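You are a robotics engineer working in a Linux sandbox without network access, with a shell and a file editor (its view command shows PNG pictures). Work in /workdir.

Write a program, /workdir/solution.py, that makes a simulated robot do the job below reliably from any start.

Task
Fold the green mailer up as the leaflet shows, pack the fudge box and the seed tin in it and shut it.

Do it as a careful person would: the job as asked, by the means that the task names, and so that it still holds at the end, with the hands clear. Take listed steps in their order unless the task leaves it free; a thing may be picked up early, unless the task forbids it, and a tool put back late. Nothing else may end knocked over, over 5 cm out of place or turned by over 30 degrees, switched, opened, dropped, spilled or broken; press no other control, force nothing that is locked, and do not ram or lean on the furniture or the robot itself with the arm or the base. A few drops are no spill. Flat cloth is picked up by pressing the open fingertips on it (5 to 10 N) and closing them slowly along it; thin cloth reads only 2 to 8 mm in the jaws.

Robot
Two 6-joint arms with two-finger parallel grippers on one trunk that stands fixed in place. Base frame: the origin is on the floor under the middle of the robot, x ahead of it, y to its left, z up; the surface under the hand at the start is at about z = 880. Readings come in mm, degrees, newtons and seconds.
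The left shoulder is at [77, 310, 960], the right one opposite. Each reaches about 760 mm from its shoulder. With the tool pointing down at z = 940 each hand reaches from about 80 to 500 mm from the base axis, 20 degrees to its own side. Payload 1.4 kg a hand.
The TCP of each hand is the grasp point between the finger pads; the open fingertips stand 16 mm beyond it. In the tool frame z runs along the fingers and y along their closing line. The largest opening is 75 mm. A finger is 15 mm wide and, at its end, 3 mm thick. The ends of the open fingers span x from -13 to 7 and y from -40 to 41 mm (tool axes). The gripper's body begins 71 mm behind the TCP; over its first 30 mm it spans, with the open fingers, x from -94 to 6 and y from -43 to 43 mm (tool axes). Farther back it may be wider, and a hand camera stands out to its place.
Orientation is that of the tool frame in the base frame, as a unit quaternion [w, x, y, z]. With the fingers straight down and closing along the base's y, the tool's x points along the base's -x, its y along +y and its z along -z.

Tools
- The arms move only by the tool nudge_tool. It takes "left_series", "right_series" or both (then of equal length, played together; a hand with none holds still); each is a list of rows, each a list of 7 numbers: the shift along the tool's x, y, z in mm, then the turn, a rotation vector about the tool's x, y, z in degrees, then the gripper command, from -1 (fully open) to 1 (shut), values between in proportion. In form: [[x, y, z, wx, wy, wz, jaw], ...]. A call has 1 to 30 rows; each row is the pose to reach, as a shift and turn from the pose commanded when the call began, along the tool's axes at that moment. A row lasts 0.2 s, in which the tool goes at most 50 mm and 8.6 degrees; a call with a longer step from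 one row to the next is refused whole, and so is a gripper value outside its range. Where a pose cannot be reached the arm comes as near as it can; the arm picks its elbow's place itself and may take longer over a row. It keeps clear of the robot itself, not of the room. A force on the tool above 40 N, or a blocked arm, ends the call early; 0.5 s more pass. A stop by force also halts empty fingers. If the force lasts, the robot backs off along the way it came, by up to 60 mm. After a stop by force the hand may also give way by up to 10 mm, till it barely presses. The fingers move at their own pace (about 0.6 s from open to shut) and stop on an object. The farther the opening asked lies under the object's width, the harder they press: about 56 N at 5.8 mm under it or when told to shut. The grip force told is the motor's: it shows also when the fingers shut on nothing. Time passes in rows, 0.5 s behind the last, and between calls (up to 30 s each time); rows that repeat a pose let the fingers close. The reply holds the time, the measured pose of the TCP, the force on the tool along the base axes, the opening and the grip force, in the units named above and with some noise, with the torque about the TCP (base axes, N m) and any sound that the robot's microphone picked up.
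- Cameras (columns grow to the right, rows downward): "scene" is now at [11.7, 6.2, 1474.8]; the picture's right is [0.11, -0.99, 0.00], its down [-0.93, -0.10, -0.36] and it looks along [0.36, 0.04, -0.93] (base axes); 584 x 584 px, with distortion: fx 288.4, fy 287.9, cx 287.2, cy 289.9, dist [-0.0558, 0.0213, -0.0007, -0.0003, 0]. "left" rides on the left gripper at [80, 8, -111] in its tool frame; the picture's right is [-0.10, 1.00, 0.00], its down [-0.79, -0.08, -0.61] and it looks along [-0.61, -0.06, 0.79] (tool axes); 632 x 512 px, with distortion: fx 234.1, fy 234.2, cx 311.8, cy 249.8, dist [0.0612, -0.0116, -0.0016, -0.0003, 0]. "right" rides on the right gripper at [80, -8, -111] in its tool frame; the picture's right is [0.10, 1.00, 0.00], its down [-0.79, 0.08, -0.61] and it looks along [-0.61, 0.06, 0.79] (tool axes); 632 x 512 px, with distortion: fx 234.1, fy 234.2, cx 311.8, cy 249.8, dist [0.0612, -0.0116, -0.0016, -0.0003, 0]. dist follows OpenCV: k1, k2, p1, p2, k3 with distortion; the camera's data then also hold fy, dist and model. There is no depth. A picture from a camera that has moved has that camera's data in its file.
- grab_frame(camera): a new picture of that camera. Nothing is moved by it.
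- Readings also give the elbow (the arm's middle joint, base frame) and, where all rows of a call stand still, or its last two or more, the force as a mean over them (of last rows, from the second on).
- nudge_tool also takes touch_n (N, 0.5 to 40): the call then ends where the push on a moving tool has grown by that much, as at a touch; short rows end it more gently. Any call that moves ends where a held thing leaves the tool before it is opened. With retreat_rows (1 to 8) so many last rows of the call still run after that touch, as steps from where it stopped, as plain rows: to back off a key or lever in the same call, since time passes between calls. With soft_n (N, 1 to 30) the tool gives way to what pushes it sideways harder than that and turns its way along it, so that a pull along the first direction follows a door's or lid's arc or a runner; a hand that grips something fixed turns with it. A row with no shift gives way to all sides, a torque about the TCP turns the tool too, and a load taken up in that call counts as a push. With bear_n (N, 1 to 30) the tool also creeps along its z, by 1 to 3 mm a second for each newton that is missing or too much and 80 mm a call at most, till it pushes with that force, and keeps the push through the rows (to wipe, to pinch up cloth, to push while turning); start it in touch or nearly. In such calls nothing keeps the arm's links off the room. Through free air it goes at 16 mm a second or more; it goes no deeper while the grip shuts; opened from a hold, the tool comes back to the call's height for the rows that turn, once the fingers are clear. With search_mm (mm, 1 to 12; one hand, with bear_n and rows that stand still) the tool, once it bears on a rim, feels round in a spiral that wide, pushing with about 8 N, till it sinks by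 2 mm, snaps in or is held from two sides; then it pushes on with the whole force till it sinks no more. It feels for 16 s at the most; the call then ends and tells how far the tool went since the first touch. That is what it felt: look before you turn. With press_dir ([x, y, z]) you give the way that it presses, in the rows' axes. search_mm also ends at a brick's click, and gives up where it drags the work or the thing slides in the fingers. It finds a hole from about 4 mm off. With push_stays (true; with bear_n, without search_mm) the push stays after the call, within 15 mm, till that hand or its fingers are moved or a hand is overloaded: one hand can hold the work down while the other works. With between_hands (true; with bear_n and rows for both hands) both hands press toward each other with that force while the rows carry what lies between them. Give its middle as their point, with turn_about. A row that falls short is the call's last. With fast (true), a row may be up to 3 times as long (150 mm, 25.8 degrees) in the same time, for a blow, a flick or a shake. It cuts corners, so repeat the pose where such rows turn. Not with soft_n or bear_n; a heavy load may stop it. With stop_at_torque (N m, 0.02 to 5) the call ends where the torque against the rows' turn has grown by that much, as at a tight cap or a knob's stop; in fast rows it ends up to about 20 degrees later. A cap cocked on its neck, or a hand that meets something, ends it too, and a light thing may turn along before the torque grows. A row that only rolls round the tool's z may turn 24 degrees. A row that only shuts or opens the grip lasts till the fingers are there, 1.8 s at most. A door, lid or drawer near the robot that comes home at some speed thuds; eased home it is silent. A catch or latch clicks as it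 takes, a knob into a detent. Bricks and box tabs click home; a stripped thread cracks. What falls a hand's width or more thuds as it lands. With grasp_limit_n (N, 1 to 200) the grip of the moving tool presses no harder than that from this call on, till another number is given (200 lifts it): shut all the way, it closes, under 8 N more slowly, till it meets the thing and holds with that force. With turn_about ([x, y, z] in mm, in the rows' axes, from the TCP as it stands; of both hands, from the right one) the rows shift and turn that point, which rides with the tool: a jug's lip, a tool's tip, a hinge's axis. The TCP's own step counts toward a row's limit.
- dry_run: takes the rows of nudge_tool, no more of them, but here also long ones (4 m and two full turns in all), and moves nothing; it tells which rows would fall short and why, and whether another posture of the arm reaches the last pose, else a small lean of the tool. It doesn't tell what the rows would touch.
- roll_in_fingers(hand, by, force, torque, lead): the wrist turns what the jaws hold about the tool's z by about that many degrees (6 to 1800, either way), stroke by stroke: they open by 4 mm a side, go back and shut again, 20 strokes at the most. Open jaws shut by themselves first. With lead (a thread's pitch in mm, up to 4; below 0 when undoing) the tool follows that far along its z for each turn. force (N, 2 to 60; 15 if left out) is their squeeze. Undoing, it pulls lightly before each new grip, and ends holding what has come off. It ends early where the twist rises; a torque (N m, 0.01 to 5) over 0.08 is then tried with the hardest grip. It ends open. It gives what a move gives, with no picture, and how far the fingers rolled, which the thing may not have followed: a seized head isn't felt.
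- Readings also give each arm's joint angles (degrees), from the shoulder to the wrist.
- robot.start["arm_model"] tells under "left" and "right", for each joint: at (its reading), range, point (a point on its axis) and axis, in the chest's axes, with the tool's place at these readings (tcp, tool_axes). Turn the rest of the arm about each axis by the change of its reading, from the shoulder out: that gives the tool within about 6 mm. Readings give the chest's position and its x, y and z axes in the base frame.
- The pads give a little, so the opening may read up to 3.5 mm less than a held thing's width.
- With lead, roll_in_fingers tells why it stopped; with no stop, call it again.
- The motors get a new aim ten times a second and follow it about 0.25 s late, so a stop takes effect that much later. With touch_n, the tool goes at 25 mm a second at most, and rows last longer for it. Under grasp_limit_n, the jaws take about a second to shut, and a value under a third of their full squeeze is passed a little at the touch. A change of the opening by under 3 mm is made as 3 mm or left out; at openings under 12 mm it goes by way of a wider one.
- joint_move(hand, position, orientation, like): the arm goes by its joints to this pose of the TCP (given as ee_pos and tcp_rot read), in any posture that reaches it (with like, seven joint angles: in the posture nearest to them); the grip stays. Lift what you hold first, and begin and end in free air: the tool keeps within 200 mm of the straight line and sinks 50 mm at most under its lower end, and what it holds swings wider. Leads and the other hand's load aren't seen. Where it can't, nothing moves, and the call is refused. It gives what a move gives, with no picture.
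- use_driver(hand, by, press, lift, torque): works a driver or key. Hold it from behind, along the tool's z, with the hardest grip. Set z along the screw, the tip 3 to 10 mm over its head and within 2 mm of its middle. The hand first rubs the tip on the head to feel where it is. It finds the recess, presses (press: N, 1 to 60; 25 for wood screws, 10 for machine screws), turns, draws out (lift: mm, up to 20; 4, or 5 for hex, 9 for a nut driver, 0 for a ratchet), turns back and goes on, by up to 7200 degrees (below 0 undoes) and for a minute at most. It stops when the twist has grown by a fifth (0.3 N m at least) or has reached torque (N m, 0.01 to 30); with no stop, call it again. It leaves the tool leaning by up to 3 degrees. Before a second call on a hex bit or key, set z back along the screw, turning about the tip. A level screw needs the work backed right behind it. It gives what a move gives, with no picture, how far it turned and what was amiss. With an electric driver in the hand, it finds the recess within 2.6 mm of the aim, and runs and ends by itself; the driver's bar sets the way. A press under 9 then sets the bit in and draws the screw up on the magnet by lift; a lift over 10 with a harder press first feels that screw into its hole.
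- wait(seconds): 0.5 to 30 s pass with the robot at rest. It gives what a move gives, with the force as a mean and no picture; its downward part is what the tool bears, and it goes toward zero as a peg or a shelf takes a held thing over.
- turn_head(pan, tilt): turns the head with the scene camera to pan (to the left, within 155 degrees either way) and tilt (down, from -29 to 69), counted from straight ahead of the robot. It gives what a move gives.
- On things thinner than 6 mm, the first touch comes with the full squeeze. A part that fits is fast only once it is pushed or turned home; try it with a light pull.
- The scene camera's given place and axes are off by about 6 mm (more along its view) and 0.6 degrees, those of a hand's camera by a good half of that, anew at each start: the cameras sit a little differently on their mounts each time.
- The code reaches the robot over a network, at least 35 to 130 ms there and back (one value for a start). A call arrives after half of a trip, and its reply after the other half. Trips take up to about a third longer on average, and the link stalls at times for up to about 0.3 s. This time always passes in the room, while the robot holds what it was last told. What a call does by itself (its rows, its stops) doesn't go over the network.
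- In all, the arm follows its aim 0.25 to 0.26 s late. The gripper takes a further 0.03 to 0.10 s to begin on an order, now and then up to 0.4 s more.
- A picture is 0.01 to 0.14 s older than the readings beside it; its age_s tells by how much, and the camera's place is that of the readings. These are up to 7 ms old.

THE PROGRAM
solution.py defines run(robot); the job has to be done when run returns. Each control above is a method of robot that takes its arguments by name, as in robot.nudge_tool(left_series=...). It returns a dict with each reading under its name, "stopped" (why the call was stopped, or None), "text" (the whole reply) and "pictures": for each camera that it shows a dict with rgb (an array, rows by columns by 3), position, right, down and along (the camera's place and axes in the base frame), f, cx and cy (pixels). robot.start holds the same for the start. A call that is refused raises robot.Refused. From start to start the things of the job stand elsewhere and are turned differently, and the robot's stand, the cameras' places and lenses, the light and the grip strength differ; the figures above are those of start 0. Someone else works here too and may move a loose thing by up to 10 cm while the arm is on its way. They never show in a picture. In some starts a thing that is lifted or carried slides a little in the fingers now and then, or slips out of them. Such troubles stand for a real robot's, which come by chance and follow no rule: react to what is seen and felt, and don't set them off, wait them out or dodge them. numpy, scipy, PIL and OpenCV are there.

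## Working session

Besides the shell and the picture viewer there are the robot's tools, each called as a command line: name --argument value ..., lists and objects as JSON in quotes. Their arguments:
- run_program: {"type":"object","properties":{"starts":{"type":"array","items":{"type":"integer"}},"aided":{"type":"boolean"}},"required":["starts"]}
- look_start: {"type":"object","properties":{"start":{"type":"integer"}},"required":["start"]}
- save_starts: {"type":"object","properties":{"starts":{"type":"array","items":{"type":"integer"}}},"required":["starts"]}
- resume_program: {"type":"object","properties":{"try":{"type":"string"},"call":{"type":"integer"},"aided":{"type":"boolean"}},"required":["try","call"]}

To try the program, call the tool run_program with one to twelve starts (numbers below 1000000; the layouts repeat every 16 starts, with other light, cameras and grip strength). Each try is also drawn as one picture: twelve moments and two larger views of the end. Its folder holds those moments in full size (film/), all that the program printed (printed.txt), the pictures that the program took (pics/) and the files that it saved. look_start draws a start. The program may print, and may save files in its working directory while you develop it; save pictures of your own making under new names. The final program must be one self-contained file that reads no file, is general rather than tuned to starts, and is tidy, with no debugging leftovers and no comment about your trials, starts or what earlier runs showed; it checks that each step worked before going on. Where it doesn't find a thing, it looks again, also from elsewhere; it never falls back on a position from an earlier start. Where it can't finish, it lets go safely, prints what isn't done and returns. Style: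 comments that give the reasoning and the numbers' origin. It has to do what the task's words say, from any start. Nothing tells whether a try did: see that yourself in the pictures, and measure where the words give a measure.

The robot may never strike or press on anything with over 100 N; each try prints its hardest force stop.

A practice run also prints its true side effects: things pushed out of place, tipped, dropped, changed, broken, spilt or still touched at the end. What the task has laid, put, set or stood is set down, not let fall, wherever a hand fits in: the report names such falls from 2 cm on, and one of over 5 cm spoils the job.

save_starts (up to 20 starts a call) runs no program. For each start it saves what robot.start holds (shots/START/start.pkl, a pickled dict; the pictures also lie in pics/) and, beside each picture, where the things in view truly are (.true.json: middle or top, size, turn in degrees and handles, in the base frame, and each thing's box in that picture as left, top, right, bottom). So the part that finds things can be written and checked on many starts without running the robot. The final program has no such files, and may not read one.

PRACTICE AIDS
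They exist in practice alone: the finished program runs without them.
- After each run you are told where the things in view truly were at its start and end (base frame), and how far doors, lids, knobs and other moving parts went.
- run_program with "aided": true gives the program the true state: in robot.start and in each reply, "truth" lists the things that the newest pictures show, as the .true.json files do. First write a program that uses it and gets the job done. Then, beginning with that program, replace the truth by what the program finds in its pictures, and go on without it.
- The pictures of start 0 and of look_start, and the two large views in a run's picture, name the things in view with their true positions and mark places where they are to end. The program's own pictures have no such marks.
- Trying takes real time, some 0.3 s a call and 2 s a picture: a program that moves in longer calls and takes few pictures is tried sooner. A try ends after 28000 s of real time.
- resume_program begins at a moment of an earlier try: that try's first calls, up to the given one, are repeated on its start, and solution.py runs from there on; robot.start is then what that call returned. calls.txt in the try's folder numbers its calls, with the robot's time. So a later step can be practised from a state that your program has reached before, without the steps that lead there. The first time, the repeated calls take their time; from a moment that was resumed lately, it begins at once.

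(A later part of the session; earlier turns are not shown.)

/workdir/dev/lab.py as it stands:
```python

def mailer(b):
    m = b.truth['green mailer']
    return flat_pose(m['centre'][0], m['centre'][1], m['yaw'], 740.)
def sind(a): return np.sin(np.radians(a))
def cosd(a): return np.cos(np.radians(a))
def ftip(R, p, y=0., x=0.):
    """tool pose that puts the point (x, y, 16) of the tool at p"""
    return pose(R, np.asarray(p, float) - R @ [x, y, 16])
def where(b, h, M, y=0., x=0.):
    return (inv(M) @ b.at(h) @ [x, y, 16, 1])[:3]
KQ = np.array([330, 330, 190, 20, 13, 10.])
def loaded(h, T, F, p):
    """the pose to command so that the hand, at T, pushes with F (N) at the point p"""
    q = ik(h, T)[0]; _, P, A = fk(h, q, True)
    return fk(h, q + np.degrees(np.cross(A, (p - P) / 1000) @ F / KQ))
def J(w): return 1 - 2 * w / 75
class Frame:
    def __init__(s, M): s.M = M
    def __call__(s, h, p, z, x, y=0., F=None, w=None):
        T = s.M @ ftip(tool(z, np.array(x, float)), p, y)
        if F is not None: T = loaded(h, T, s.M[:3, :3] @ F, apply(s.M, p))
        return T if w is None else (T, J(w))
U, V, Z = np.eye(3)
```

View /workdir/v/a.png

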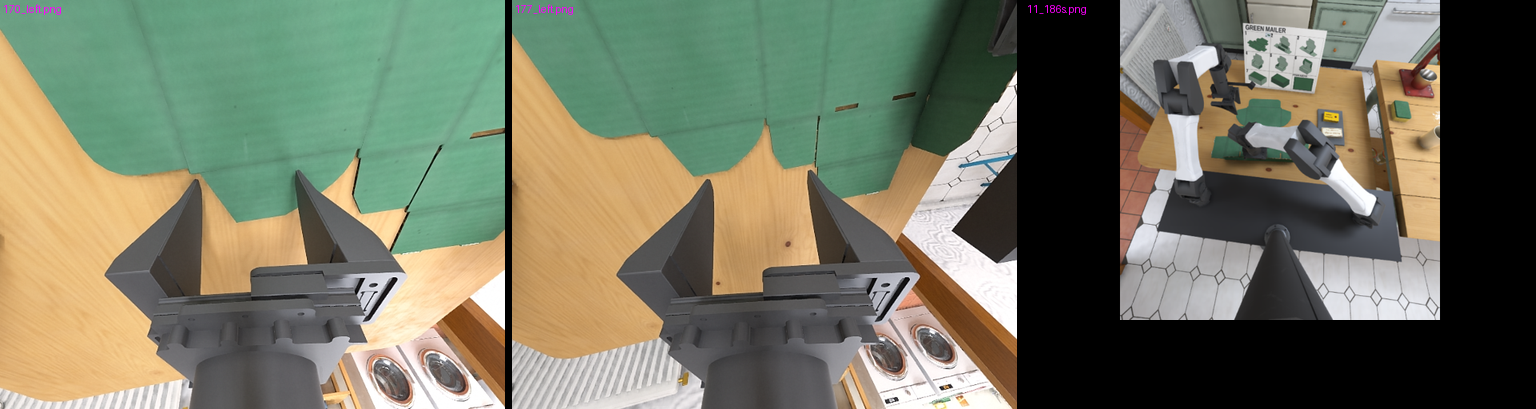

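```bash
cd /workdir; ls; ls dev runs; wc -l dev/*.py; nproc
```

```text
dev
pics
runs
shots
solution.py
start0
v
dev:
camlib.py
clear.py
e1.py
e10.py
e11.py
e12.py
e13.py
e14.py
e15.py
e2.py
e3.py
e4.py
e5.py
e6.py
e7.py
e8.py
e9.py
fing.py
fit0.pkl
fit0.py
fit1.py
fviews.pkl
kin.py
lab.py
mk.py
mont.py
mot.py
plan_views.py
probe1.py
probe2.py
setup.py
stiff.py
t1.py
t2.py
t3.py
tips.py
vis.py

runs:
002_start0
003_start0
003_start12
004_start0
005_start0
006_start0
006_start12
006_start13
006_start4
007_start0
008_start0
009_start0
010_start0
011_start0
012_start0
013_start0
014_start0
015_start0
016_start0
017_start0
018_start0
019_start0
   26 dev/camlib.py
   19 dev/clear.py
   27 dev/e1.py
   20 dev/e10.py
   21 dev/e11.py
   13 dev/e12.py
   29 dev/e13.py
   15 dev/e14.py
   22 dev/e15.py
   26 dev/e2.py
   20 dev/e3.py
   26 dev/e4.py
   19 dev/e5.py
   17 dev/e6.py
   16 dev/e7.py
   16 dev/e8.py
   25 dev/e9.py
   28 dev/fing.py
   67 dev/fit0.py
   36 dev/fit1.py
   66 dev/kin.py
   24 dev/lab.py
    8 dev/mk.py
   12 dev/mont.py
  102 dev/mot.py
   44 dev/plan_views.py
   33 dev/probe1.py
   46 dev/probe2.py
   53 dev/setup.py
   17 dev/stiff.py
   12 dev/t1.py
   19 dev/t2.py
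   17 dev/t3.py
   22 dev/tips.py
  181 dev/vis.py
 1144 total
2
```

```bash
cd /workdir/dev; cat mk.py; cat kin.py; cat clear.py
```

```text
import sys, pickle, os
script = sys.argv[1]; st = None
if len(sys.argv) > 2:
    f = f'/workdir/runs/{sys.argv[2]}/state.pkl'; n = int(sys.argv[3])
    st = pickle.load(open(f, 'rb')).get(n) if os.path.exists(f) else None
    if st is None: print('no saved state'); st = dict(n=n)
src = f'STATE = {st!r}\n' + ''.join(open(f).read() for f in ['kin.py', 'clear.py', 'mot.py', 'vis.py', 'setup.py', 'lab.py', script])
open('../solution.py', 'w').write(src); compile(src, 's', 'exec')
import numpy as np
from scipy.spatial.transform import Rotation as Rot

def unit(v):
    v = np.asarray(v, float)
    return v / np.linalg.norm(v)

def rotv(axis, deg):
    return Rot.from_rotvec(unit(axis) * np.radians(deg)).as_matrix()

def pose(R, p):
    T = np.eye(4); T[:3, :3] = R; T[:3, 3] = p
    return T

def inv(T):
    return pose(T[:3, :3].T, -T[:3, :3].T @ T[:3, 3])

def quat2R(q):
    return Rot.from_quat([q[1], q[2], q[3], q[0]]).as_matrix()

def R2quat(R):
    q = Rot.from_matrix(R).as_quat()
    return [float(q[3]), float(q[0]), float(q[1]), float(q[2])]

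def rvec(R):
    return np.degrees(Rot.from_matrix(R).as_rotvec())

SIDE = {'left': 1, 'right': -1}
LO = np.array([-148, -88, 2, -88, 2, -118.]); HI = np.array([173, 118, 175, 88, 178, 118.])

def fk(hand, q, links=False):
    s = SIDE[hand]
    pts = np.array([[60, 300*s, 919.1], [80, 300*s, 960], [80, 300*s, 1224], [325, 300*s, 1284], [399, 300*s, 1284], [434.3, 300*s, 1284]])
    axs = np.array([[0, 0, -s], [0, 1, 0], [0, 1, 0], [0, 1, 0], [0, 0, s], [-s, 0, 0]], float)
    q0 = [0, 0, 90, 0, 90, 0]
    T = np.eye(4); P = []; A = []
    for p, a, v, v0 in zip(pts, axs, q, q0):
        P.append(T[:3, :3] @ p + T[:3, 3]); A.append(T[:3, :3] @ a)
        R = rotv(a, v - v0)
        T = T @ pose(R, p - R @ p)
    T = T @ pose(np.array([[0, 0, 1], [0, 1, 0], [-1, 0, 0.]]), [565.3, 300*s, 1240])
    return (T, np.array(P), np.array(A)) if links else T

def ik(hand, T):
    """joint angles (6) and the margin to the nearest limit in degrees (negative: out of reach)"""
    s = SIDE[hand]
    x, z, p = T[:3, 0], T[:3, 2], T[:3, 3]
    w = p - 44 * x - 166.3 * z - [60, 300 * s, 960]
    az = np.arctan2(w[1], w[0])
    e = np.array([np.cos(az), np.sin(az), 0]); n = np.array([-e[1], e[0], 0]); k = np.array([0, 0, 1.])
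    pitch = np.arctan2(-z[2], z @ e)
    yaw = np.arcsin(np.clip(z @ n, -1, 1))
    r = np.hypot(w[0], w[1]) - 20 - 74 * np.cos(pitch); h = w[2] + 74 * np.sin(pitch)
    L1, L2 = 264., np.hypot(245, 60); D = np.hypot(r, h)
    c = (D * D - L1 * L1 - L2 * L2) / (2 * L1 * L2)
    bend = np.arccos(np.clip(c, -1, 1))
    q2 = np.arctan2(r, h) - np.arctan2(L2 * np.sin(bend), L1 + L2 * np.cos(bend))
    q3 = bend + np.arctan2(60, 245)
    q4 = pitch - (q2 + q3 - np.pi / 2)
    d = e * np.cos(pitch) - k * np.sin(pitch)
    x0 = np.cross(n, d); y0 = np.cross(z, x0)
    roll = np.arctan2(x @ y0, x @ x0)
    q = np.degrees([-s * az, q2, q3, q4, np.pi / 2 + s * yaw, -s * roll])
    q[3] = (q[3] + 180) % 360 - 180
    m = min((q - LO).min(), (HI - q).min(), (L1 + L2 - D) / 1.5)
    return q, m

def hull(h, T):
    """spheres (centres, radii) that cover a hand with shut fingers, its camera, wrist and forearm"""
    s = SIDE[h]
    own = [(0, 0, 12, 6), (-4, 0, -4, 11), (-10, 0, -22, 16), (-17, 0, -42, 23), (87, 8 * s, -121, 22), (45, 0, -135, 12),
           (-44, 0, -105, 32), (-44, 0, -135, 32), (-44, 0, -166, 35)] + [(x, y, -76, 17) for x in (-78, -44, -10) for y in (-28, 0, 28)]
    own = np.array(own, float); P = fk(h, ik(h, T)[0], True)[1]
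    arm = [P[4], P[3]] + [P[3] + (P[2] - P[3]) * t for t in (.2, .4, .6)]
    return np.vstack([own[:, :3] @ T[:3, :3].T + T[:3, 3], arm]), np.concatenate([own[:, 3], [35] * 5])

def gap_between(A, B):
    (a, r), (c, t) = hull('left', A), hull('right', B)
    d = np.linalg.norm(a[:, None] - c, axis=2) - r[:, None] - t
    return d.min(), np.unravel_index(d.argmin(), d.shape)

def gap_to_plate(h, T):
    a, r = hull(h, T)
    d = np.linalg.norm(np.maximum(np.abs(a - [32, 0, 883]) - [113, 420, 10], 0), axis=1) - r
    return d.min(), d.argmin()
```

```bash
cd /workdir/dev; cat mot.py; cat lab.py
```

```text
import time, pickle, builtins
def print(*a):
    with open('log.txt', 'a') as f: builtins.print(*a, file=f)
np.set_printoptions(precision=1, suppress=True, linewidth=220)

def dT(x):
    return pose(Rot.from_rotvec(np.radians(x[3:])).as_matrix(), x[:3])

def tool(zdir, xhint):
    z = unit(zdir); x = unit(np.asarray(xhint, float) - z * (z @ xhint))
    return np.array([x, np.cross(z, x), z]).T

def between(A, B, t):
    return pose(A[:3, :3] @ Rot.from_rotvec(np.radians(rvec(A[:3, :3].T @ B[:3, :3])) * t).as_matrix(), A[:3, 3] + t * (B[:3, 3] - A[:3, 3]))

CAL0 = {'left': ([0.05,0.86,-0.06,0.03,0.29,2.86],[0.73,1.75,0.45,-0.27,0.38,0.19],[2.26,2.52,-1.53,0.28,-0.88,0]),
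        'right': ([-0.64,1.09,-0.48,-1.06,-2.32,-1.17],[-3.04,-0.22,2.9,-0.26,-0.16,0],[-4.31,-2.61,-2.11,-0.46,-0.96,-0.02])}

class Bot:
    def __init__(s, robot, cal=CAL0):
        s.robot = robot; s.r = robot.start; s.cal = cal; s.n = 0; s.t0 = time.time(); s.ang = {}; s.truth = {}
        s.cmd = {h: s.reading(h) for h in SIDE}
        s.jaw = {h: 1 - 2 * min(s.r[h + '_width'], 75) / 75 for h in SIDE}
        s.note(s.r); s.mem = {}; s.states = {}; s.recs = {}
        if STATE:
            s.n = STATE['n']
            if 'cmd' in STATE: s.cmd = {h: np.array(T) for h, T in STATE['cmd'].items()}; s.jaw = dict(STATE['jaw']); s.mem = STATE['mem']
    def keep(s):
        s.states[s.n] = dict(n=s.n, cmd={h: T.tolist() for h, T in s.cmd.items()}, jaw={h: float(j) for h, j in s.jaw.items()}, mem=eval(repr(s.mem)))
        s.recs[s.n] = {k: v for k, v in s.r.items() if k not in ('pictures', 'text', 'arm_model')}
        pickle.dump(s.recs, open('recs.pkl', 'wb'))
        pickle.dump(s.states, open('state.pkl', 'wb'))
    def reading(s, h):
        return pose(quat2R(s.r[h + '_tcp_rot']), s.r[h + '_ee_pos'])
    def base(s, h):
        B = pose(np.eye(3), [60, 300 * SIDE[h], 920])
        return B @ dT(s.cal[h][2]) @ inv(B)
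    def true(s, h, Tr):
        return s.base(h) @ fk(h, ik(h, Tr)[0] + s.cal[h][0])
    def told(s, h, T):
        q, m = ik(h, inv(s.base(h)) @ T)
        if m < -1: raise ValueError(f'out of reach {h} {q} {m}')
        return fk(h, q - s.cal[h][0])
    def aim(s, h): return s.true(h, s.cmd[h])
    def at(s, h): return s.true(h, s.reading(h))
    def note(s, r):
        s.fresh = {}
        for t in r.get('truth', []):
            s.truth[t['name']] = t
            if 'now' in t: s.ang[t['name'][13:]] = s.fresh[t['name'][13:]] = t['now']
    def call(s, name, **k):
        r = getattr(s.robot, name)(**k); s.n += 1; s.note(r)
        if 'left_ee_pos' in r: s.r = r
        s.keep()
        return r
    def snap(s, *cams):
        return [s.call('grab_frame', camera=c)['pictures'][c] for c in cams]
    def rows(s, series, **opt):
        n = len(next(iter(series.values())))
        now = lambda h, i: series[h][i][0] if h in series else s.cmd[h]
        s.gaps = (min(gap_between(now('left', i), now('right', i))[0] for i in range(n)), min(gap_to_plate(h, T)[0] for h in series for T, _ in series[h]),
                  min(ik(h, T)[1] for h in series for T, _ in series[h]))
        if s.gaps[0] < 50 or s.gaps[1] < 50 or s.gaps[2] < 5: print('   gaps arm/plate/joint', np.round(s.gaps))
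        for i in range(0, n, 30):
            k = {}
            for h, ser in series.items():
                A = inv(s.cmd[h]); k[h + '_series'] = [[*map(float, (A @ T)[:3, 3]), *map(float, rvec((A @ T)[:3, :3])), float(j)] for T, j in ser[i:i + 30]]
            r = s.call('nudge_tool', **k, **opt)
            extra = [l for l in r['text'].split('\n') if not l.startswith(('t:', 'left_', 'right_', 'chest', 'head')) and 'joints allow' not in l]
            if extra: print('   >>', extra)
            for h, ser in series.items():
                s.cmd[h], s.jaw[h] = ser[i:i + 30][-1]
                if r['stopped']: s.cmd[h] = s.reading(h)
                elif h + ' hand out of reach' in r['text']: s.cmd[h] = s.reading(h)
            s.keep()
            if r['stopped']: return r['stopped']
    def go(s, step=20, turn=7, hold=0, **kw):
        """kw: left=[waypoints], right=[...]; a waypoint is a true pose or (pose, jaw)."""
        paths = {h: kw.pop(h) for h in list(kw) if h in SIDE}
        series = {}
        for h, way in paths.items():
            A, j = s.aim(h), s.jaw[h]; ser = []
            for w in way:
                B, j = w if isinstance(w, tuple) else (w, j)
                n = int(max(1, np.ceil(np.linalg.norm(B[:3, 3] - A[:3, 3]) / step), np.ceil(np.linalg.norm(rvec(A[:3, :3].T @ B[:3, :3])) / turn)))
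                ser += [(s.told(h, between(A, B, (i + 1) / n)), j) for i in range(n)]; A = B
            series[h] = ser
        n = max(map(len, series.values())) + hold
        for h in series: series[h] += [series[h][-1]] * (n - len(series[h]))
        return s.rows(series, **kw)
    def say(s, label, M=np.eye(4), hands=SIDE, y=0.):
        Mi = inv(M); out = ''
        for h in hands:
            tip = lambda T: (Mi @ T @ [0, y, 16, 1])[:3]
            out += f" {h[0]}:{tip(s.at(h))} d{tip(s.aim(h)) - tip(s.at(h))} F{(Mi[:3, :3] @ s.r[h + '_force']).round().astype(int)} w{s.r[h + '_width']}"
        m = s.truth.get('green mailer', {})
        short = lambda n: ''.join(w[0] for w in n.split()).upper()
        print(f"[{s.n} {s.r['t']}] {label}{out} M{[int(x) for x in m.get('centre', [])]} {m.get('yaw')} {m.get('tilt')} " + ' '.join(f"{short(n)}={a:.1f}" for n, a in sorted(s.fresh.items()) if abs(a) > 0.25))

def tipped(R, p):
    return pose(R, np.asarray(p, float) - 16 * R[:, 2])

def mailer(b):
    m = b.truth['green mailer']
    return flat_pose(m['centre'][0], m['centre'][1], m['yaw'], 740.)
def sind(a): return np.sin(np.radians(a))
def cosd(a): return np.cos(np.radians(a))
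def ftip(R, p, y=0., x=0.):
    """tool pose that puts the point (x, y, 16) of the tool at p"""
    return pose(R, np.asarray(p, float) - R @ [x, y, 16])
def where(b, h, M, y=0., x=0.):
    return (inv(M) @ b.at(h) @ [x, y, 16, 1])[:3]
KQ = np.array([330, 330, 190, 20, 13, 10.])
def loaded(h, T, F, p):
    """the pose to command so that the hand, at T, pushes with F (N) at the point p"""
    q = ik(h, T)[0]; _, P, A = fk(h, q, True)
    return fk(h, q + np.degrees(np.cross(A, (p - P) / 1000) @ F / KQ))
def J(w): return 1 - 2 * w / 75
class Frame:
    def __init__(s, M): s.M = M
    def __call__(s, h, p, z, x, y=0., F=None, w=None):
        T = s.M @ ftip(tool(z, np.array(x, float)), p, y)
        if F is not None: T = loaded(h, T, s.M[:3, :3] @ F, apply(s.M, p))
        return T if w is None else (T, J(w))
U, V, Z = np.eye(3)
```

```bash
cd /workdir/dev; cat vis.py; cat setup.py
```

```text
import cv2
from scipy.ndimage import map_coordinates, gaussian_filter
from scipy.optimize import least_squares

CARD = 2.9

def make_panels():
    def both(half): return half + [(-u, v) for u, v in half[::-1]]
    P = {'base': (None, None, None, both([(108.4, -66.5), (108.4, 66.5)]), ()),
         'front': ('base', (0, -66.5), (-1, 0), both([(10.5, -131), (105, -131), (105, -66.5)]), (0, 4)),
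         'back': ('base', (0, 66.5), (1, 0), both([(105, 66.5), (105, 131.5)]), ()),
         'lid': ('back', (0, 131.5), (1, 0), both([(97.3, 131.5), (97.3, 261.5)]), ()),
         'flap': ('lid', (0, 261.5), (1, 0), both([(91.7, 261.5), (91.7, 301), (86, 315), (71, 322)]), (0, 3, 6))}
    for side, s in (('L', -1), ('R', 1)):
        half = {'front ear': ('front', 105, [(105, -129.3), (143, -126.3), (167, -112.7), (167, -69.7), (105, -69.7)], (0, 1, 2, 3)),
                'back ear': ('back', 105, [(105, 69.7), (167, 69.7), (167, 113), (143, 126.7), (105, 129.6)], (0, 1, 2, 3)),
                'outer': ('base', 108.4, [(108.4, -67.6), (173.4, -67.6), (173.4, 67.6), (108.4, 67.6)], (0, 2)),
                'top': ('outer ' + side, 173.4, [(173.4, -63.3), (180, -63.3), (180, 63.3), (173.4, 63.3)], ()),
                'inner': ('top ' + side, 180, [(180, -63), (243.2, -60.4), (243.2, 60.4), (180, 63)], (0, 1, 2)),
                'wing': ('lid', 97.3, [(97.3, 135.3), (112, 139.7), (125.2, 149.7), (136, 162.5), (152.5, 189.5), (152.5, 236.7), (97.3, 255.6)], (0, 1, 2, 3, 4, 5))}
        for name, (parent, u, outline, cut) in half.items():
            P[name + ' ' + side] = (parent, (s * u, 0), (0, -s), [(s * a, b) for a, b in outline], cut)
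    return P
PANELS = make_panels()

def frames(angles):
    F = {}
    for name, (parent, pivot, axis, _, _) in PANELS.items():
        if parent is None: F[name] = np.eye(4); continue
        R = rotv([*axis, 0], angles.get(name, 0.)); p = np.array([*pivot, 0.])
        F[name] = F[parent] @ pose(R, p - R @ p)
    return F

def apply(T, X):
    return np.asarray(X, float) @ T[:3, :3].T + T[:3, 3]

def flat_edges(step=5):
    """points on the flat blank's cut edges (top face), with their outward normals"""
    P, N = [], []
    lines = []
    for name, (_, _, _, poly, cut) in PANELS.items():
        poly = np.array(poly, float)
        lines += [(poly[i], poly[(i + 1) % len(poly)], poly.mean(0)) for i in cut]
    for su in (-1, 1):
        for sv in (-1, 1):
            lines += [(np.array([su * u, sv * 21.5]), np.array([su * u, sv * 49]), np.array([su * c, 0])) for u, c in ((99.4, 0), (104.4, 200))]
    for a, b, inner in lines:
        L = np.linalg.norm(b - a); n = np.array([b[1] - a[1], a[0] - b[0]]) / L; n *= np.sign(n @ (a - inner))
        for t in np.linspace(3, L - 3, max(2, int(L / step))):
            p = a + (b - a) * t / L
            if abs(p[0]) > 243 and 20 < abs(p[1]) < 50: continue
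            P.append([*p, CARD / 2]); N.append([*n, 0])
    return np.array(P), np.array(N)
FLAT = flat_edges()

class View:
    def __init__(s, pic):
        s.rgb = pic['rgb']; s.pic = pic
        U, _, V = np.linalg.svd(np.array([pic['right'], pic['down'], pic['along']], float).T)
        s.told = pose(U @ V, pic['position']); s.T = s.told
        s.K = np.array([[pic['f'], 0, pic['cx']], [0, pic['fy'], pic['cy']], [0, 0, 1.]]); s.dist = np.array(pic['dist'], float)
        f = s.rgb.astype(np.float32)
        s.green = gaussian_filter((f[..., 1] - f[..., 0]) / (f[..., 1] + f[..., 0] + 20), 0.6)
    def project(s, X, T=None):
        T = s.T if T is None else T
        c = (np.asarray(X, float) - T[:3, 3]) @ T[:3, :3]
        z = np.maximum(c[..., 2], 1e-3); x, y = c[..., 0] / z, c[..., 1] / z
        k1, k2, p1, p2, k3 = s.dist; r2 = np.minimum(x * x + y * y, 4)
        g = 1 + r2 * (k1 + r2 * (k2 + r2 * k3))
        return np.stack([s.K[0, 0] * (x * g + 2 * p1 * x * y + p2 * (r2 + 2 * x * x)) + s.K[0, 2],
                         s.K[1, 1] * (y * g + p1 * (r2 + 2 * y * y) + 2 * p2 * x * y) + s.K[1, 2]], -1)
    def sample(s, image, X, outside=0.):
        px = s.project(X).astype(np.float32)
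        return cv2.remap(image, px[..., 0], px[..., 1], cv2.INTER_LINEAR, borderValue=outside)
    def edges(s, a, n, reach):
        """green-to-wood steps along the image normals n from the pixels a"""
        t = np.arange(-reach - 3, reach + 3.01, 0.5); q = a[:, None] + n[:, None] * t[None, :, None]
        v = map_coordinates(s.green, [q[..., 1], q[..., 0]], order=1, cval=np.nan)
        ok = (v[:, :-12] > 0.08) & (np.minimum(v[:, 12:], v[:, 9:-3]) < -0.045)
        d = np.nan_to_num(np.where(ok, v[:, 4:-8] - v[:, 8:-4], 0)); t = t[6:-6]
        k = (d * (1 - 0.3 * np.abs(t) / reach)).argmax(1); r = np.arange(len(a))
        good = (d[r, k] > 0.05) & (k > 0) & (k < len(t) - 1); k = np.clip(k, 1, len(t) - 2)
        bend = d[r, k - 1] - 2 * d[r, k] + d[r, k + 1]
        off = t[k] + 0.5 * np.clip(0.5 * (d[r, k - 1] - d[r, k + 1]) / np.where(np.abs(bend) > 1e-9, bend, 1), -.5, .5)
        return a + n * off[:, None], good

def flat_pose(x, y, yaw, z):
    return pose(rotv([0, 0, 1], yaw), [x, y, z])

def yaw_of(T):
    return np.degrees(np.arctan2(T[1, 0], T[0, 0]))

def search_blank(view, z, centre, half, yaws, cell=4.):
    """best match of the flat blank's shape in the picture laid on the table: (score, pose)"""
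    n = int((half + 360) / cell); g = np.arange(-n, n + 1) * cell
    X, Y = np.meshgrid(centre[0] + g, centre[1] + g)
    seen = view.sample(view.green, np.stack([X, Y, 0 * X + z], -1))
    seen = (seen > 0.08).astype(np.float32) - (seen < -0.06)
    m = int(360 / cell); best = (-1, None)
    for yaw in yaws:
        shape = np.zeros((2 * m + 1, 2 * m + 1), np.uint8); R = rotv([0, 0, 1], yaw)[:2, :2]
        for _, _, _, poly, _ in PANELS.values():
            cv2.fillPoly(shape, [np.round((np.array(poly) @ R.T / cell + m) * 16).astype(np.int32)], 1, shift=4)
        mask = 2. * shape - cv2.dilate(shape, np.ones((15, 15)))
        score = cv2.matchTemplate(seen, mask.astype(np.float32), cv2.TM_CCORR) / np.abs(mask).sum()
        _, top, _, (i, j) = cv2.minMaxLoc(score)
        if top > best[0]: best = (top, flat_pose(centre[0] + g[i + m], centre[1] + g[j + m], yaw, z))
    return best

def match_flat(view, M, T, reach):
    X = apply(M, FLAT[0]); N = FLAT[1] @ M[:3, :3].T
    a = view.project(X, T); t = view.project(X + np.cross(N, [0, 0, 1]), T) - a
    n = np.stack([t[:, 1], -t[:, 0]], 1) / (np.linalg.norm(t, axis=1, keepdims=True) + 1e-9)
    n *= np.sign(((view.project(X + N, T) - a) * n).sum(1))[:, None]
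    e, good = view.edges(a, n, reach)
    good &= (X - T[:3, 3]) @ T[:3, 2] > 30
    return FLAT[0][good], e[good], n[good]

def fit_camera(view, M, T, reaches=(14, 8, 4, 3)):
    """the camera's pose relative to the flat blank at M, beginning from T; also the matches"""
    x = np.zeros(6)
    for reach in reaches:
        P, e, n = match_flat(view, M, T @ dT(x), reach); X = apply(M, P)
        miss = lambda x: np.concatenate([((view.project(X, T @ dT(x)) - e) * n).sum(1), x / [15, 15, 15, 4, 4, 4]])
        fit = least_squares(miss, x, loss='cauchy', f_scale=max(reach / 5, 0.5)); x = fit.x
    keep = np.abs(fit.fun[:-6]) < 1.2
    return T @ dT(x), (P[keep], e[keep], n[keep])

TIPS = np.array([[5, -40.25, 15], [5, 40.25, 15]])

def find_tips(views, mount):
    colour = np.mean([np.abs(v.rgb[..., 1].astype(np.float32) - v.rgb[..., 0]) for v in views], 0); out = []
    for a in views[0].project(TIPS, mount):
        x0, y0 = np.round(a).astype(int) - 16
        w = cv2.resize(colour[y0:y0 + 33, x0:x0 + 33], None, fx=4, fy=4, interpolation=cv2.INTER_LINEAR)
        _, lab = cv2.connectedComponents((w < 0.5 * (np.percentile(w, 5) + np.percentile(w, 70))).astype(np.uint8))
        ys, xs = np.nonzero(lab == np.bincount(lab[lab > 0]).argmax())
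        out.append([x0 + (xs[ys < ys.min() + 8].mean() + .5) / 4 - .5, y0 + ys.min() / 4 - .5])
    return np.array(out)

def mount_of(hand):
    s = SIDE[hand]
    U, _, V = np.linalg.svd(np.array([[-0.0975 * s, -0.7873, -0.6088], [0.9952, -0.0768 * s, -0.06 * s], [0.0005 * s, -0.6118, 0.791]]))
    return pose(U @ V, [80.5, 7.7 * s, -111.3])

def arm_base(hand, x):
    B = pose(np.eye(3), [60, 300 * SIDE[hand], 920])
    return B @ dT(x) @ inv(B)

CAL_PRIOR = np.array([1, 1.5, 1.5, 2, 2, 2] + [2, 2, 2, .35, .35, .35] + [3, 3, 3, .8, .8, .5])

def calibrate(shots, M, scene):
    """shots: hand -> [(view, joint angles, told mount)]"""
    obs = {}
    for h, lst in shots.items():
        obs[h] = []
        for view, q, mount in lst:
            _, found = search_blank(view, M[2, 3], M[:2, 3], 70, yaw_of(M) + np.arange(-8, 8.1, 2))
            T, match = fit_camera(view, M, M @ inv(found) @ view.T)
            print('   view', h, len(match[0]))
            if len(match[0]) > 40: obs[h].append((view, q, mount, match))
    tips = {h: find_tips([s[0] for s in lst], lst[0][2]) for h, lst in shots.items()}
    Ts, sm = fit_camera(scene, M, scene.told)
    def unpack(x):
        return {h: (x[18 * i:18 * i + 6], x[18 * i + 6:18 * i + 12], x[18 * i + 12:18 * i + 18]) for i, h in enumerate(SIDE)}, \
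            flat_pose(M[0, 3] + x[42], M[1, 3] + x[43], yaw_of(M) + x[44], M[2, 3] + x[45]), scene.told @ dT(x[36:42])
    def miss(x):
        cal, Mx, Tscene = unpack(x)
        out = [x / np.concatenate([CAL_PRIOR, CAL_PRIOR, [4, 4, 6, .5, .5, .5], [50, 50, 10, 30]])]
        for h in SIDE:
            for view, q, mount, (P, e, n) in obs[h]:
                T = arm_base(h, cal[h][2]) @ fk(h, q + cal[h][0]) @ mount @ dT(cal[h][1])
                out.append(((view.project(apply(Mx, P), T) - e) * n).sum(1) / 2.)
            view, _, mount = shots[h][0]
            out.append((view.project(TIPS, mount @ dT(cal[h][1])) - tips[h]).ravel() / 0.6)
        out.append(((scene.project(apply(Mx, sm[0]), Tscene) - sm[1]) * sm[2]).sum(1) / 1.5)
        return np.concatenate(out)
    fit = least_squares(miss, np.zeros(46))
    print('   calibration rms', 2 * np.sqrt(np.mean(fit.fun[46:] ** 2)))
    return unpack(fit.x)

DOWN = np.diag([-1., 1, -1])
VIEWS = [[4, 40, 100, 63, 65, 29], [-15, 54, 67, 64, 50, 63], [34, 10, 147, -20, 83, -22], [20, 51, 69, 78, 60, -85]]
MIRROR = np.diag([1., -1, 1, 1])

def mirrored(T):
    return MIRROR @ T @ MIRROR

def swing(b, **goals):
    """free-air move by the joints, both arms together"""
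    q = {h: (ik(h, b.cmd[h])[0], ik(h, b.told(h, g[0] if isinstance(g, tuple) else g))[0]) for h, g in goals.items()}
    for n in range(2, 60):
        t = (1 - np.cos(np.pi * np.arange(n + 1) / n)) / 2; t = 0.6 * t + 0.4 * np.arange(n + 1) / n
        way = {h: [fk(h, a + (c - a) * u) for u in t] for h, (a, c) in q.items()}
        if all(np.linalg.norm(B[:3, 3] - A[:3, 3]) < 75 and np.linalg.norm(rvec(A[:3, :3].T @ B[:3, :3])) < 20 for w in way.values() for A, B in zip(w, w[1:])): break
    jaw = {h: g[1] if isinstance(g, tuple) else b.jaw[h] for h, g in goals.items()}
    return b.rows({h: [(T, jaw[h]) for T in w[1:]] for h, w in way.items()}, fast=True)

PARK = {'left': pose(DOWN, [300, 480, 970]), 'right': pose(DOWN, [270, -380, 980])}

def look_flat(b, z=741.45):
    v = View(b.snap('scene')[0])
    sc, M = search_blank(v, z, [400, 150], 350, np.arange(-180, 180, 5), cell=8.)
    sc, M = search_blank(v, z, M[:2, 3], 30, yaw_of(M) + np.arange(-4, 4.1, 1), cell=3.)
    print('   blank', sc, M[:3, 3], yaw_of(M))
    return v, M

def setup(b, goal):
    b.cal = {h: (np.zeros(6),) * 3 for h in SIDE}
    swing(b, left=PARK['left'], right=PARK['right'])
    v, M = look_flat(b)
    if goal is not None:
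        G = goal(M)
        grip = pose(np.array([[0, 1, 0], [-1, 0, 0], [0, 0, 1.]]) @ np.diag([1., -1, -1]), [0, 0, 17.5])
        up = lambda T, d: pose(np.eye(3), [0, 0, d]) @ T
        swing(b, left=up(M @ grip, 35))
        b.go(left=[up(M @ grip, -15)], step=5, touch_n=6); b.say('touch')
        dz = b.at('left')[2, 3] - (M @ grip)[2, 3] - 6
        b.go(left=[up(M @ grip, dz), up(G @ grip, dz)], step=12, turn=4); b.say('dragged')
        b.go(left=[up(G @ grip, 10), up(G @ grip, 60)]); swing(b, left=PARK['left'])
        v, M = look_flat(b); print('   wanted', G[:3, 3], yaw_of(G))
    shots = {h: [] for h in SIDE}
    for q in VIEWS:
        T = pose(np.eye(3), [0, M[1, 3] * 0.6, 0]) @ fk('left', q); U = pose(np.eye(3), [0, M[1, 3] * 0.6, 0]) @ mirrored(fk('left', q))
        for k in range(30):
            if ik('right', U)[1] > 4: break
            U = pose(np.eye(3), [-5, -5, 0]) @ U
        swing(b, left=T, right=U); b.say('view')
        for h in SIDE:
            view = View(b.snap(h)[0]); shots[h].append((view, ik(h, view.told @ inv(mount_of(h)))[0], mount_of(h)))
    b.cal, M, b.scene = calibrate(shots, M, v)
    print('CAL', {h: [c.round(2).tolist() for c in b.cal[h]] for h in SIDE}, M[:3, 3].round(2).tolist(), round(yaw_of(M), 2), (inv(v.told) @ b.scene).round(5).tolist())
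    return M
```

```bash
cd /workdir/dev; for e in e10 e11 e12 e13 e14 e15; do echo "== $e"; cat $e.py; done; cat ../runs/019_start0/log.txt; cat mont.py
```

```text
== e10

def run(robot):
    b = Bot(robot); M = mailer(b)
    def P(z, x, p, y=0): return M @ ftip(tool(z, x), p, y)
    zl = [0.7, -0.3, -1]
    def H(F): return loaded('left', P(zl, [-1., 0, 0], [20, 45, 1]), M[:3, :3] @ F, apply(M, [20, 45, 1]))
    b.go(left=[P(zl, [-1., 0, 0], [30, 20, 12]), P(zl, [-1., 0, 0], [20, 45, 12]), H([0, 0, -5]), H([0, 0, -25])]); b.say('hold', M)
    for lean, pre in ((6, 7), (6, 10), (6, 13)):
        zr, xr = [0, sind(lean), -cosd(lean)], [1., 0, 0]
        def Q(v, z, F=(0, 0, 0)): return loaded('right', P(zr, xr, [24, v, z], 37.5), M[:3, :3] @ F, apply(M, [24, v, z]))
        say = lambda l: b.say(l, M, ['right'], 37.5)
        b.go(right=[Q(-133, 15), Q(-133, 0), Q(-133, -6)], step=15); say(f'down {lean}')
        z0 = where(b, 'right', M, 37.5)[2]
        b.go(right=[Q(-128, z0, [0, 2, -4]), Q(-128, z0, [0, pre, -6])], left=[H([0, -pre / 3, -25])], step=6); say('edge'); b.say('', M, ['left'])
        for a in (1, 3, 5, 7, 10, 13, 17, 22, 28):
            b.go(right=[Q(-128 + 64 * (1 - cosd(a)), z0 + 64 * sind(a), [0, pre, 0])], step=6); say('up')
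            if where(b, 'right', M, 37.5)[1] > -120 + 64 * (1 - cosd(a)): break
        if b.ang.get('front wall', 0) > 8: break
        b.go(right=[Q(-133, 30)], left=[H([0, 0, -25])]); M = mailer(b)
    b.snap('right')
== e11

def run(robot):
    b = Bot(robot); M = mailer(b)
    def P(z, x, p, y=0): return M @ ftip(tool(z, x), p, y)
    zr, xr = [0, sind(6), -cosd(6)], [1., 0, 0]
    def Q(v, z, F=(0, 0, 0)): return loaded('right', P(zr, xr, [24, v, z], 37.5), M[:3, :3] @ F, apply(M, [24, v, z]))
    say = lambda l: b.say(l, M, ['right'], 37.5)
    for a, f in ((35, 5), (45, 3)):
        b.go(right=[Q(-128 + 64 * (1 - cosd(a)), -3 + 64 * sind(a), [0, f, 0])], step=6); say('up')
    b.go(right=[Q(-120, 30), Q(-140, 15)], step=8); say('released')
    b.call('wait', seconds=2); say('waited')
    def arc(a, r=54): return [34, -64 - r * cosd(a) - 4 * sind(a), r * sind(a) - 4 * cosd(a)]
    def Z(a): l = max(25 - max(a - 60, 0) * 0.3, 0); return [-0.3, sind(l), -cosd(l)]
    b.go(right=[(P(Z(0), xr, [34, -142, 2]), 1)], hold=2)
    b.go(right=[P(Z(0), xr, [34, -124, 2])]); b.say('under', M, ['right'])
    for a in (70, 95, 120, 145, 170):
        way = [P(Z(c), xr, arc(c)) for c in range(max(20, a - 75), a + 1, 5)]
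        b.go(right=way, step=25); b.say(f'fold {a}', M, ['right'])
        b.go(right=way[::-2], step=25); b.say('back', M, ['right'])
    b.call('wait', seconds=3); b.say('waited', M, ['right'])
    b.snap('right')
== e12

def run(robot):
    b = Bot(robot); M = mailer(b); W = Frame(M)
    b.go(right=[W('right', [34, -64 - 56 * cosd(a), 56 * sind(a) - 4], [-0.3, 0.1, -1], U) for a in (110, 90, 70, 50)] + [W('right', [34, -125, 45], [0, 0.1, -1], U)], step=15); b.say('released', M, ['right'])
    b.call('wait', seconds=3); b.say('waited', M, ['right'])
    b.snap('right')
    b.go(left=[W('left', [16, 38, 10], [0.7, -0.3, -1], -U), W('left', [-120, 60, 80], [0.7, -0.3, -1], -U)],
         right=[W('right', [34, -125, 80], -Z, U, w=45), W('right', [30, -64, 80], -Z, U)], step=25)
    b.go(right=[W('right', [30, -64, 30], -Z, U)]); b.go(right=[W('right', [30, -64, 30], -Z, U, w=0)]); b.say('pinched', M, ['right'])
    G = flat_pose(400, 130, -55, 740.)
    b.go(left=[Frame(G)('left', [-112, 230, 90], -Z, U, w=75)], right=[Frame(G)('right', [30, -64, 30], -Z, U)], step=25); b.say('moved', G, ['right'])
    b.go(right=[Frame(G)('right', [30, -64, 30], -Z, U, w=30)]); b.go(right=[Frame(G)('right', [30, -64, 85], -Z, U)]); b.say('off', G, ['right'])
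    b.snap('left', 'scene')
== e13

def run(robot):
    b = Bot(robot); rng = np.random.default_rng(0); out = []
    def rand(h, lo, hi, lean):
        while True:
            z = rotv([*rng.normal(size=2), 0], rng.uniform(0, lean)) @ -Z
            T = ftip(tool(z, np.array([*rng.normal(size=2), 0])), rng.uniform(lo, hi))
            if ik(h, T)[1] > 8: return T
    def shift(T, d): return pose(np.eye(3), d) @ T
    def dry(ways):
        k = {}
        for h, w in ways.items():
            q0, q1 = ik(h, b.cmd[h])[0], ik(h, w[0])[0]
            ways[h] = w = [fk(h, q0 + (q1 - q0) * t) for t in (.25, .5, .75)] + w
            A = inv(b.cmd[h]); k[h + '_series'] = [[*map(float, (A @ T)[:3, 3]), *map(float, rvec((A @ T)[:3, :3])), 1.] for T in w]
        try: r = robot.dry_run(**k)
        except robot.Refused as e: r = dict(text='REFUSED ' + str(e))
        out.append((ways, r['text'], [k for k in r])); pickle.dump(out, open('dry.pkl', 'wb'))
    for i in range(70):
        T = rand('right', [380, -300, 742], [400, 100, 830], 45)
        w = [shift(T, [-12 * k, 0, 0]) for k in range(22)]
        dry({'right': [T for T in w if ik('right', T)[1] > 1]})
    for i in range(130):
        A = rand('left', [330, 230, 742], [520, 260, 900], 55); B = rand('right', [330, -130, 742], [480, -100, 900], 55)
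        if A[1, 2] > 0.3 or B[1, 2] < -0.3: continue
        w = [(shift(A, [0, -8 * k, 0]), shift(B, [0, 6 * k, 0])) for k in range(26)]
        w = [p for p in w if ik('left', p[0])[1] > 1 and ik('right', p[1])[1] > 1]
        dry({'left': [p[0] for p in w], 'right': [p[1] for p in w]})
    print(time.time() - b.t0)
== e14

def run(robot):
    b = Bot(robot); M = mailer(b); W = Frame(M); b.cmd['right'] = b.reading('right')
    zr = [-0.5, 0, -1]; say = lambda l: b.say(l, M, ['right'])
    def arc(a, off, r=54): return W('right', [60, -64 - r * cosd(a) - off * sind(a), r * sind(a) - off * cosd(a)], zr, U)
    zl = [0.8, 0, -1]
    b.go(left=[W('left', [16, 38, 10], [0.7, -0.3, -1], -U), W('left', [-70, 20, 10], zl, -U), W('left', [-70, 20, 1], zl, -U, F=[0, 0, -18])], right=[arc(55, 4)])
    for top, hold in ((160, 0), (160, 5)):
        b.go(right=[arc(a, 4 - (a - 55) / 8) for a in range(55, top + 1, 10)], step=25); say('folded')
        if hold: b.call('wait', seconds=hold); say('held')
        b.go(right=[arc(a, 4) for a in range(top - 10, 54, -15)], step=25); say('released')
    b.go(right=[arc(70, 4, 80), arc(115, 0, 80), arc(115, 0)], step=25)
    for low in (55, 20):
        b.go(right=[arc(a, -4 - (100 - a) / 8) for a in range(100, low - 1, -10)], step=25); say('opened')
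        b.go(right=[arc(a, -4) for a in range(low + 15, 116, 15)], step=25); say('released')
== e15

def run(robot):
    b = Bot(robot); M = mailer(b); W = Frame(M); zp = [0, 0.1, -1]
    b.go(left=[W('left', [-70, 20, 15], [0.8, 0, -1], -U), W('left', [-150, 60, 110], [0.3, 0, -1], -U)],
         right=[W('right', [50, -100, 80], -Z, U), W('right', [30, -72, 80], zp, U, w=40)], step=25)
    b.go(right=[W('right', [30, -68, 30], zp, U)]); b.go(right=[W('right', [30, -68, 30], zp, U, w=0)]); b.say('pinched', M, ['right'])
    G = flat_pose(335, 130, -85, 740.)
    b.go(right=[Frame(G)('right', [30, -68, 30], zp, U)], step=15); b.say('moved', G, ['right'])
    b.go(right=[Frame(G)('right', [30, -68, 30], zp, U, w=30)]); b.go(right=[Frame(G)('right', [30, -72, 85], zp, U)]); b.say('off', G, ['right'])
    M = mailer(b); W = Frame(M)
    zh = [0, 0.15, -1]; zl = [0, -sind(6), -cosd(6)]; y = -37.5
    Q = lambda v, z, F=None: W('left', [-114, v, z], zl, U, y, F)
    swing(b, right=(W('right', [30, -35, 90], zh, U), 1), left=(Q(259, 40), -1))
    b.go(right=[W('right', [30, -35, 8], zh, U), W('right', [30, -35, 1], zh, U, F=[0, 0, -20])], left=[Q(259, 5), Q(259, -6)], step=15); b.say('hold', M, ['right'])
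    say = lambda l: b.say(l, M, ['left'], y)
    say('down'); z0 = where(b, 'left', M, y)[2]; b.snap('left')
    b.go(left=[Q(252, z0, [0, -1, -4]), Q(252, z0, [0, -5, -5])], step=6); say('edge')
    v0 = where(b, 'left', M, y)[1]
    for a in (5, 15, 25, 35):
        w = a * 0.4
        b.go(left=[Q(v0 - 65 * (1 - cosd(w)) - 120 * (1 - cosd(w + a)), z0 + 65 * sind(w) + 120 * sind(w + a), [0, -4 * cosd(a), -4 * sind(a)])], step=10); say('up')
    b.snap('left')
   gaps arm/plate/joint [ 46. 125.  24.]
[127 168.7] pinched r:[ 30.5 -68.   30.4] d[-0.5 -0.  -0.4] F[-4  3  2] w2.0 M[414, 103, 742] -80.0 0 FW=84.5 LFE=-0.8 RFE=-0.8
[128 170.7] moved r:[ 30.  -64.3  30.3] d[-0.  -3.7 -0.3] F[ 5 -1  0] w2.0 M[341, 128, 742] -86.0 0 FW=83.5 LFE=-0.8 RFE=-0.8
[130 173.4] off r:[ 30.3 -70.3  82.4] d[-0.3 -1.7  2.6] F[ 3 -1  1] w30.1 M[341, 128, 742] -86.0 0 FW=83.5 LFE=-0.8 RFE=-0.8
[132 178.8] hold r:[ 32.7 -41.8  -3.6] d[ -1.1  -9.3 -15.2] F[-2  1 23] w0.0 M[341, 128, 741] -86.0 0 FW=81.8 LFE=-0.8 RFE=-0.8
[132 178.8] down l:[-111.6  259.    -1.6] d[-2.4 -0.  -4.4] F[0 3 8] w74.6 M[341, 128, 741] -86.0 0 FW=81.8 LFE=-0.8 RFE=-0.8
[134 180.7] edge l:[-110.9  255.7   -2.7] d[ -5.9 -29.5  -8.5] F[1 7 9] w75.0 M[341, 128, 741] -86.0 0 FW=81.8 LFE=-0.8 RFE=-0.8
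[135 181.9] up l:[-111.9  251.5   11.4] d[ -1.8 -13.7   0.6] F[ 0 -4 -1] w75.0 M[341, 128, 741] -86.0 0 BW=2.4 FW=81.8 LFE=-0.8 L=1.7 RFE=-0.8
[136 183.3] up l:[-113.8  231.9   41.2] d[-0.4 -1.1  3.1] F[ 1  8 -1] w74.8 M[341, 128, 741] -86.0 0 FW=81.8 LFE=-0.8 RFE=-0.8
[137 184.8] up l:[-114.1  215.9   71.6] d[-0.5  1.2  2.7] F[0 2 0] w74.8 M[341, 128, 741] -86.0 0 FW=81.8 LFE=-0.8 RFE=-0.8
[138 186.3] up l:[-115.2  197.5   97.4] d[0.  0.2 2.8] F[0 8 0] w74.8 M[341, 128, 741] -86.0 0 FW=81.8 LFE=-0.8 RFE=-0.8
import sys
from PIL import Image, ImageDraw
out=sys.argv[1]; cols=int(sys.argv[2]); sc=float(sys.argv[3]); fs=sys.argv[4:]
ims=[Image.open(f).convert('RGB') for f in fs]
w=int(max(i.width for i in ims)*sc); h=int(max(i.height for i in ims)*sc)
rows=(len(ims)+cols-1)//cols
W=Image.new('RGB',(w*cols,h*rows))
for k,(im,f) in enumerate(zip(ims,fs)):
    im=im.resize((int(im.width*sc),int(im.height*sc)),Image.LANCZOS)
    ImageDraw.Draw(im).text((3,3),f.split('/')[-1],fill=(255,0,255))
    W.paste(im,(w*(k%cols),h*(k//cols)))
W.save(out)
```

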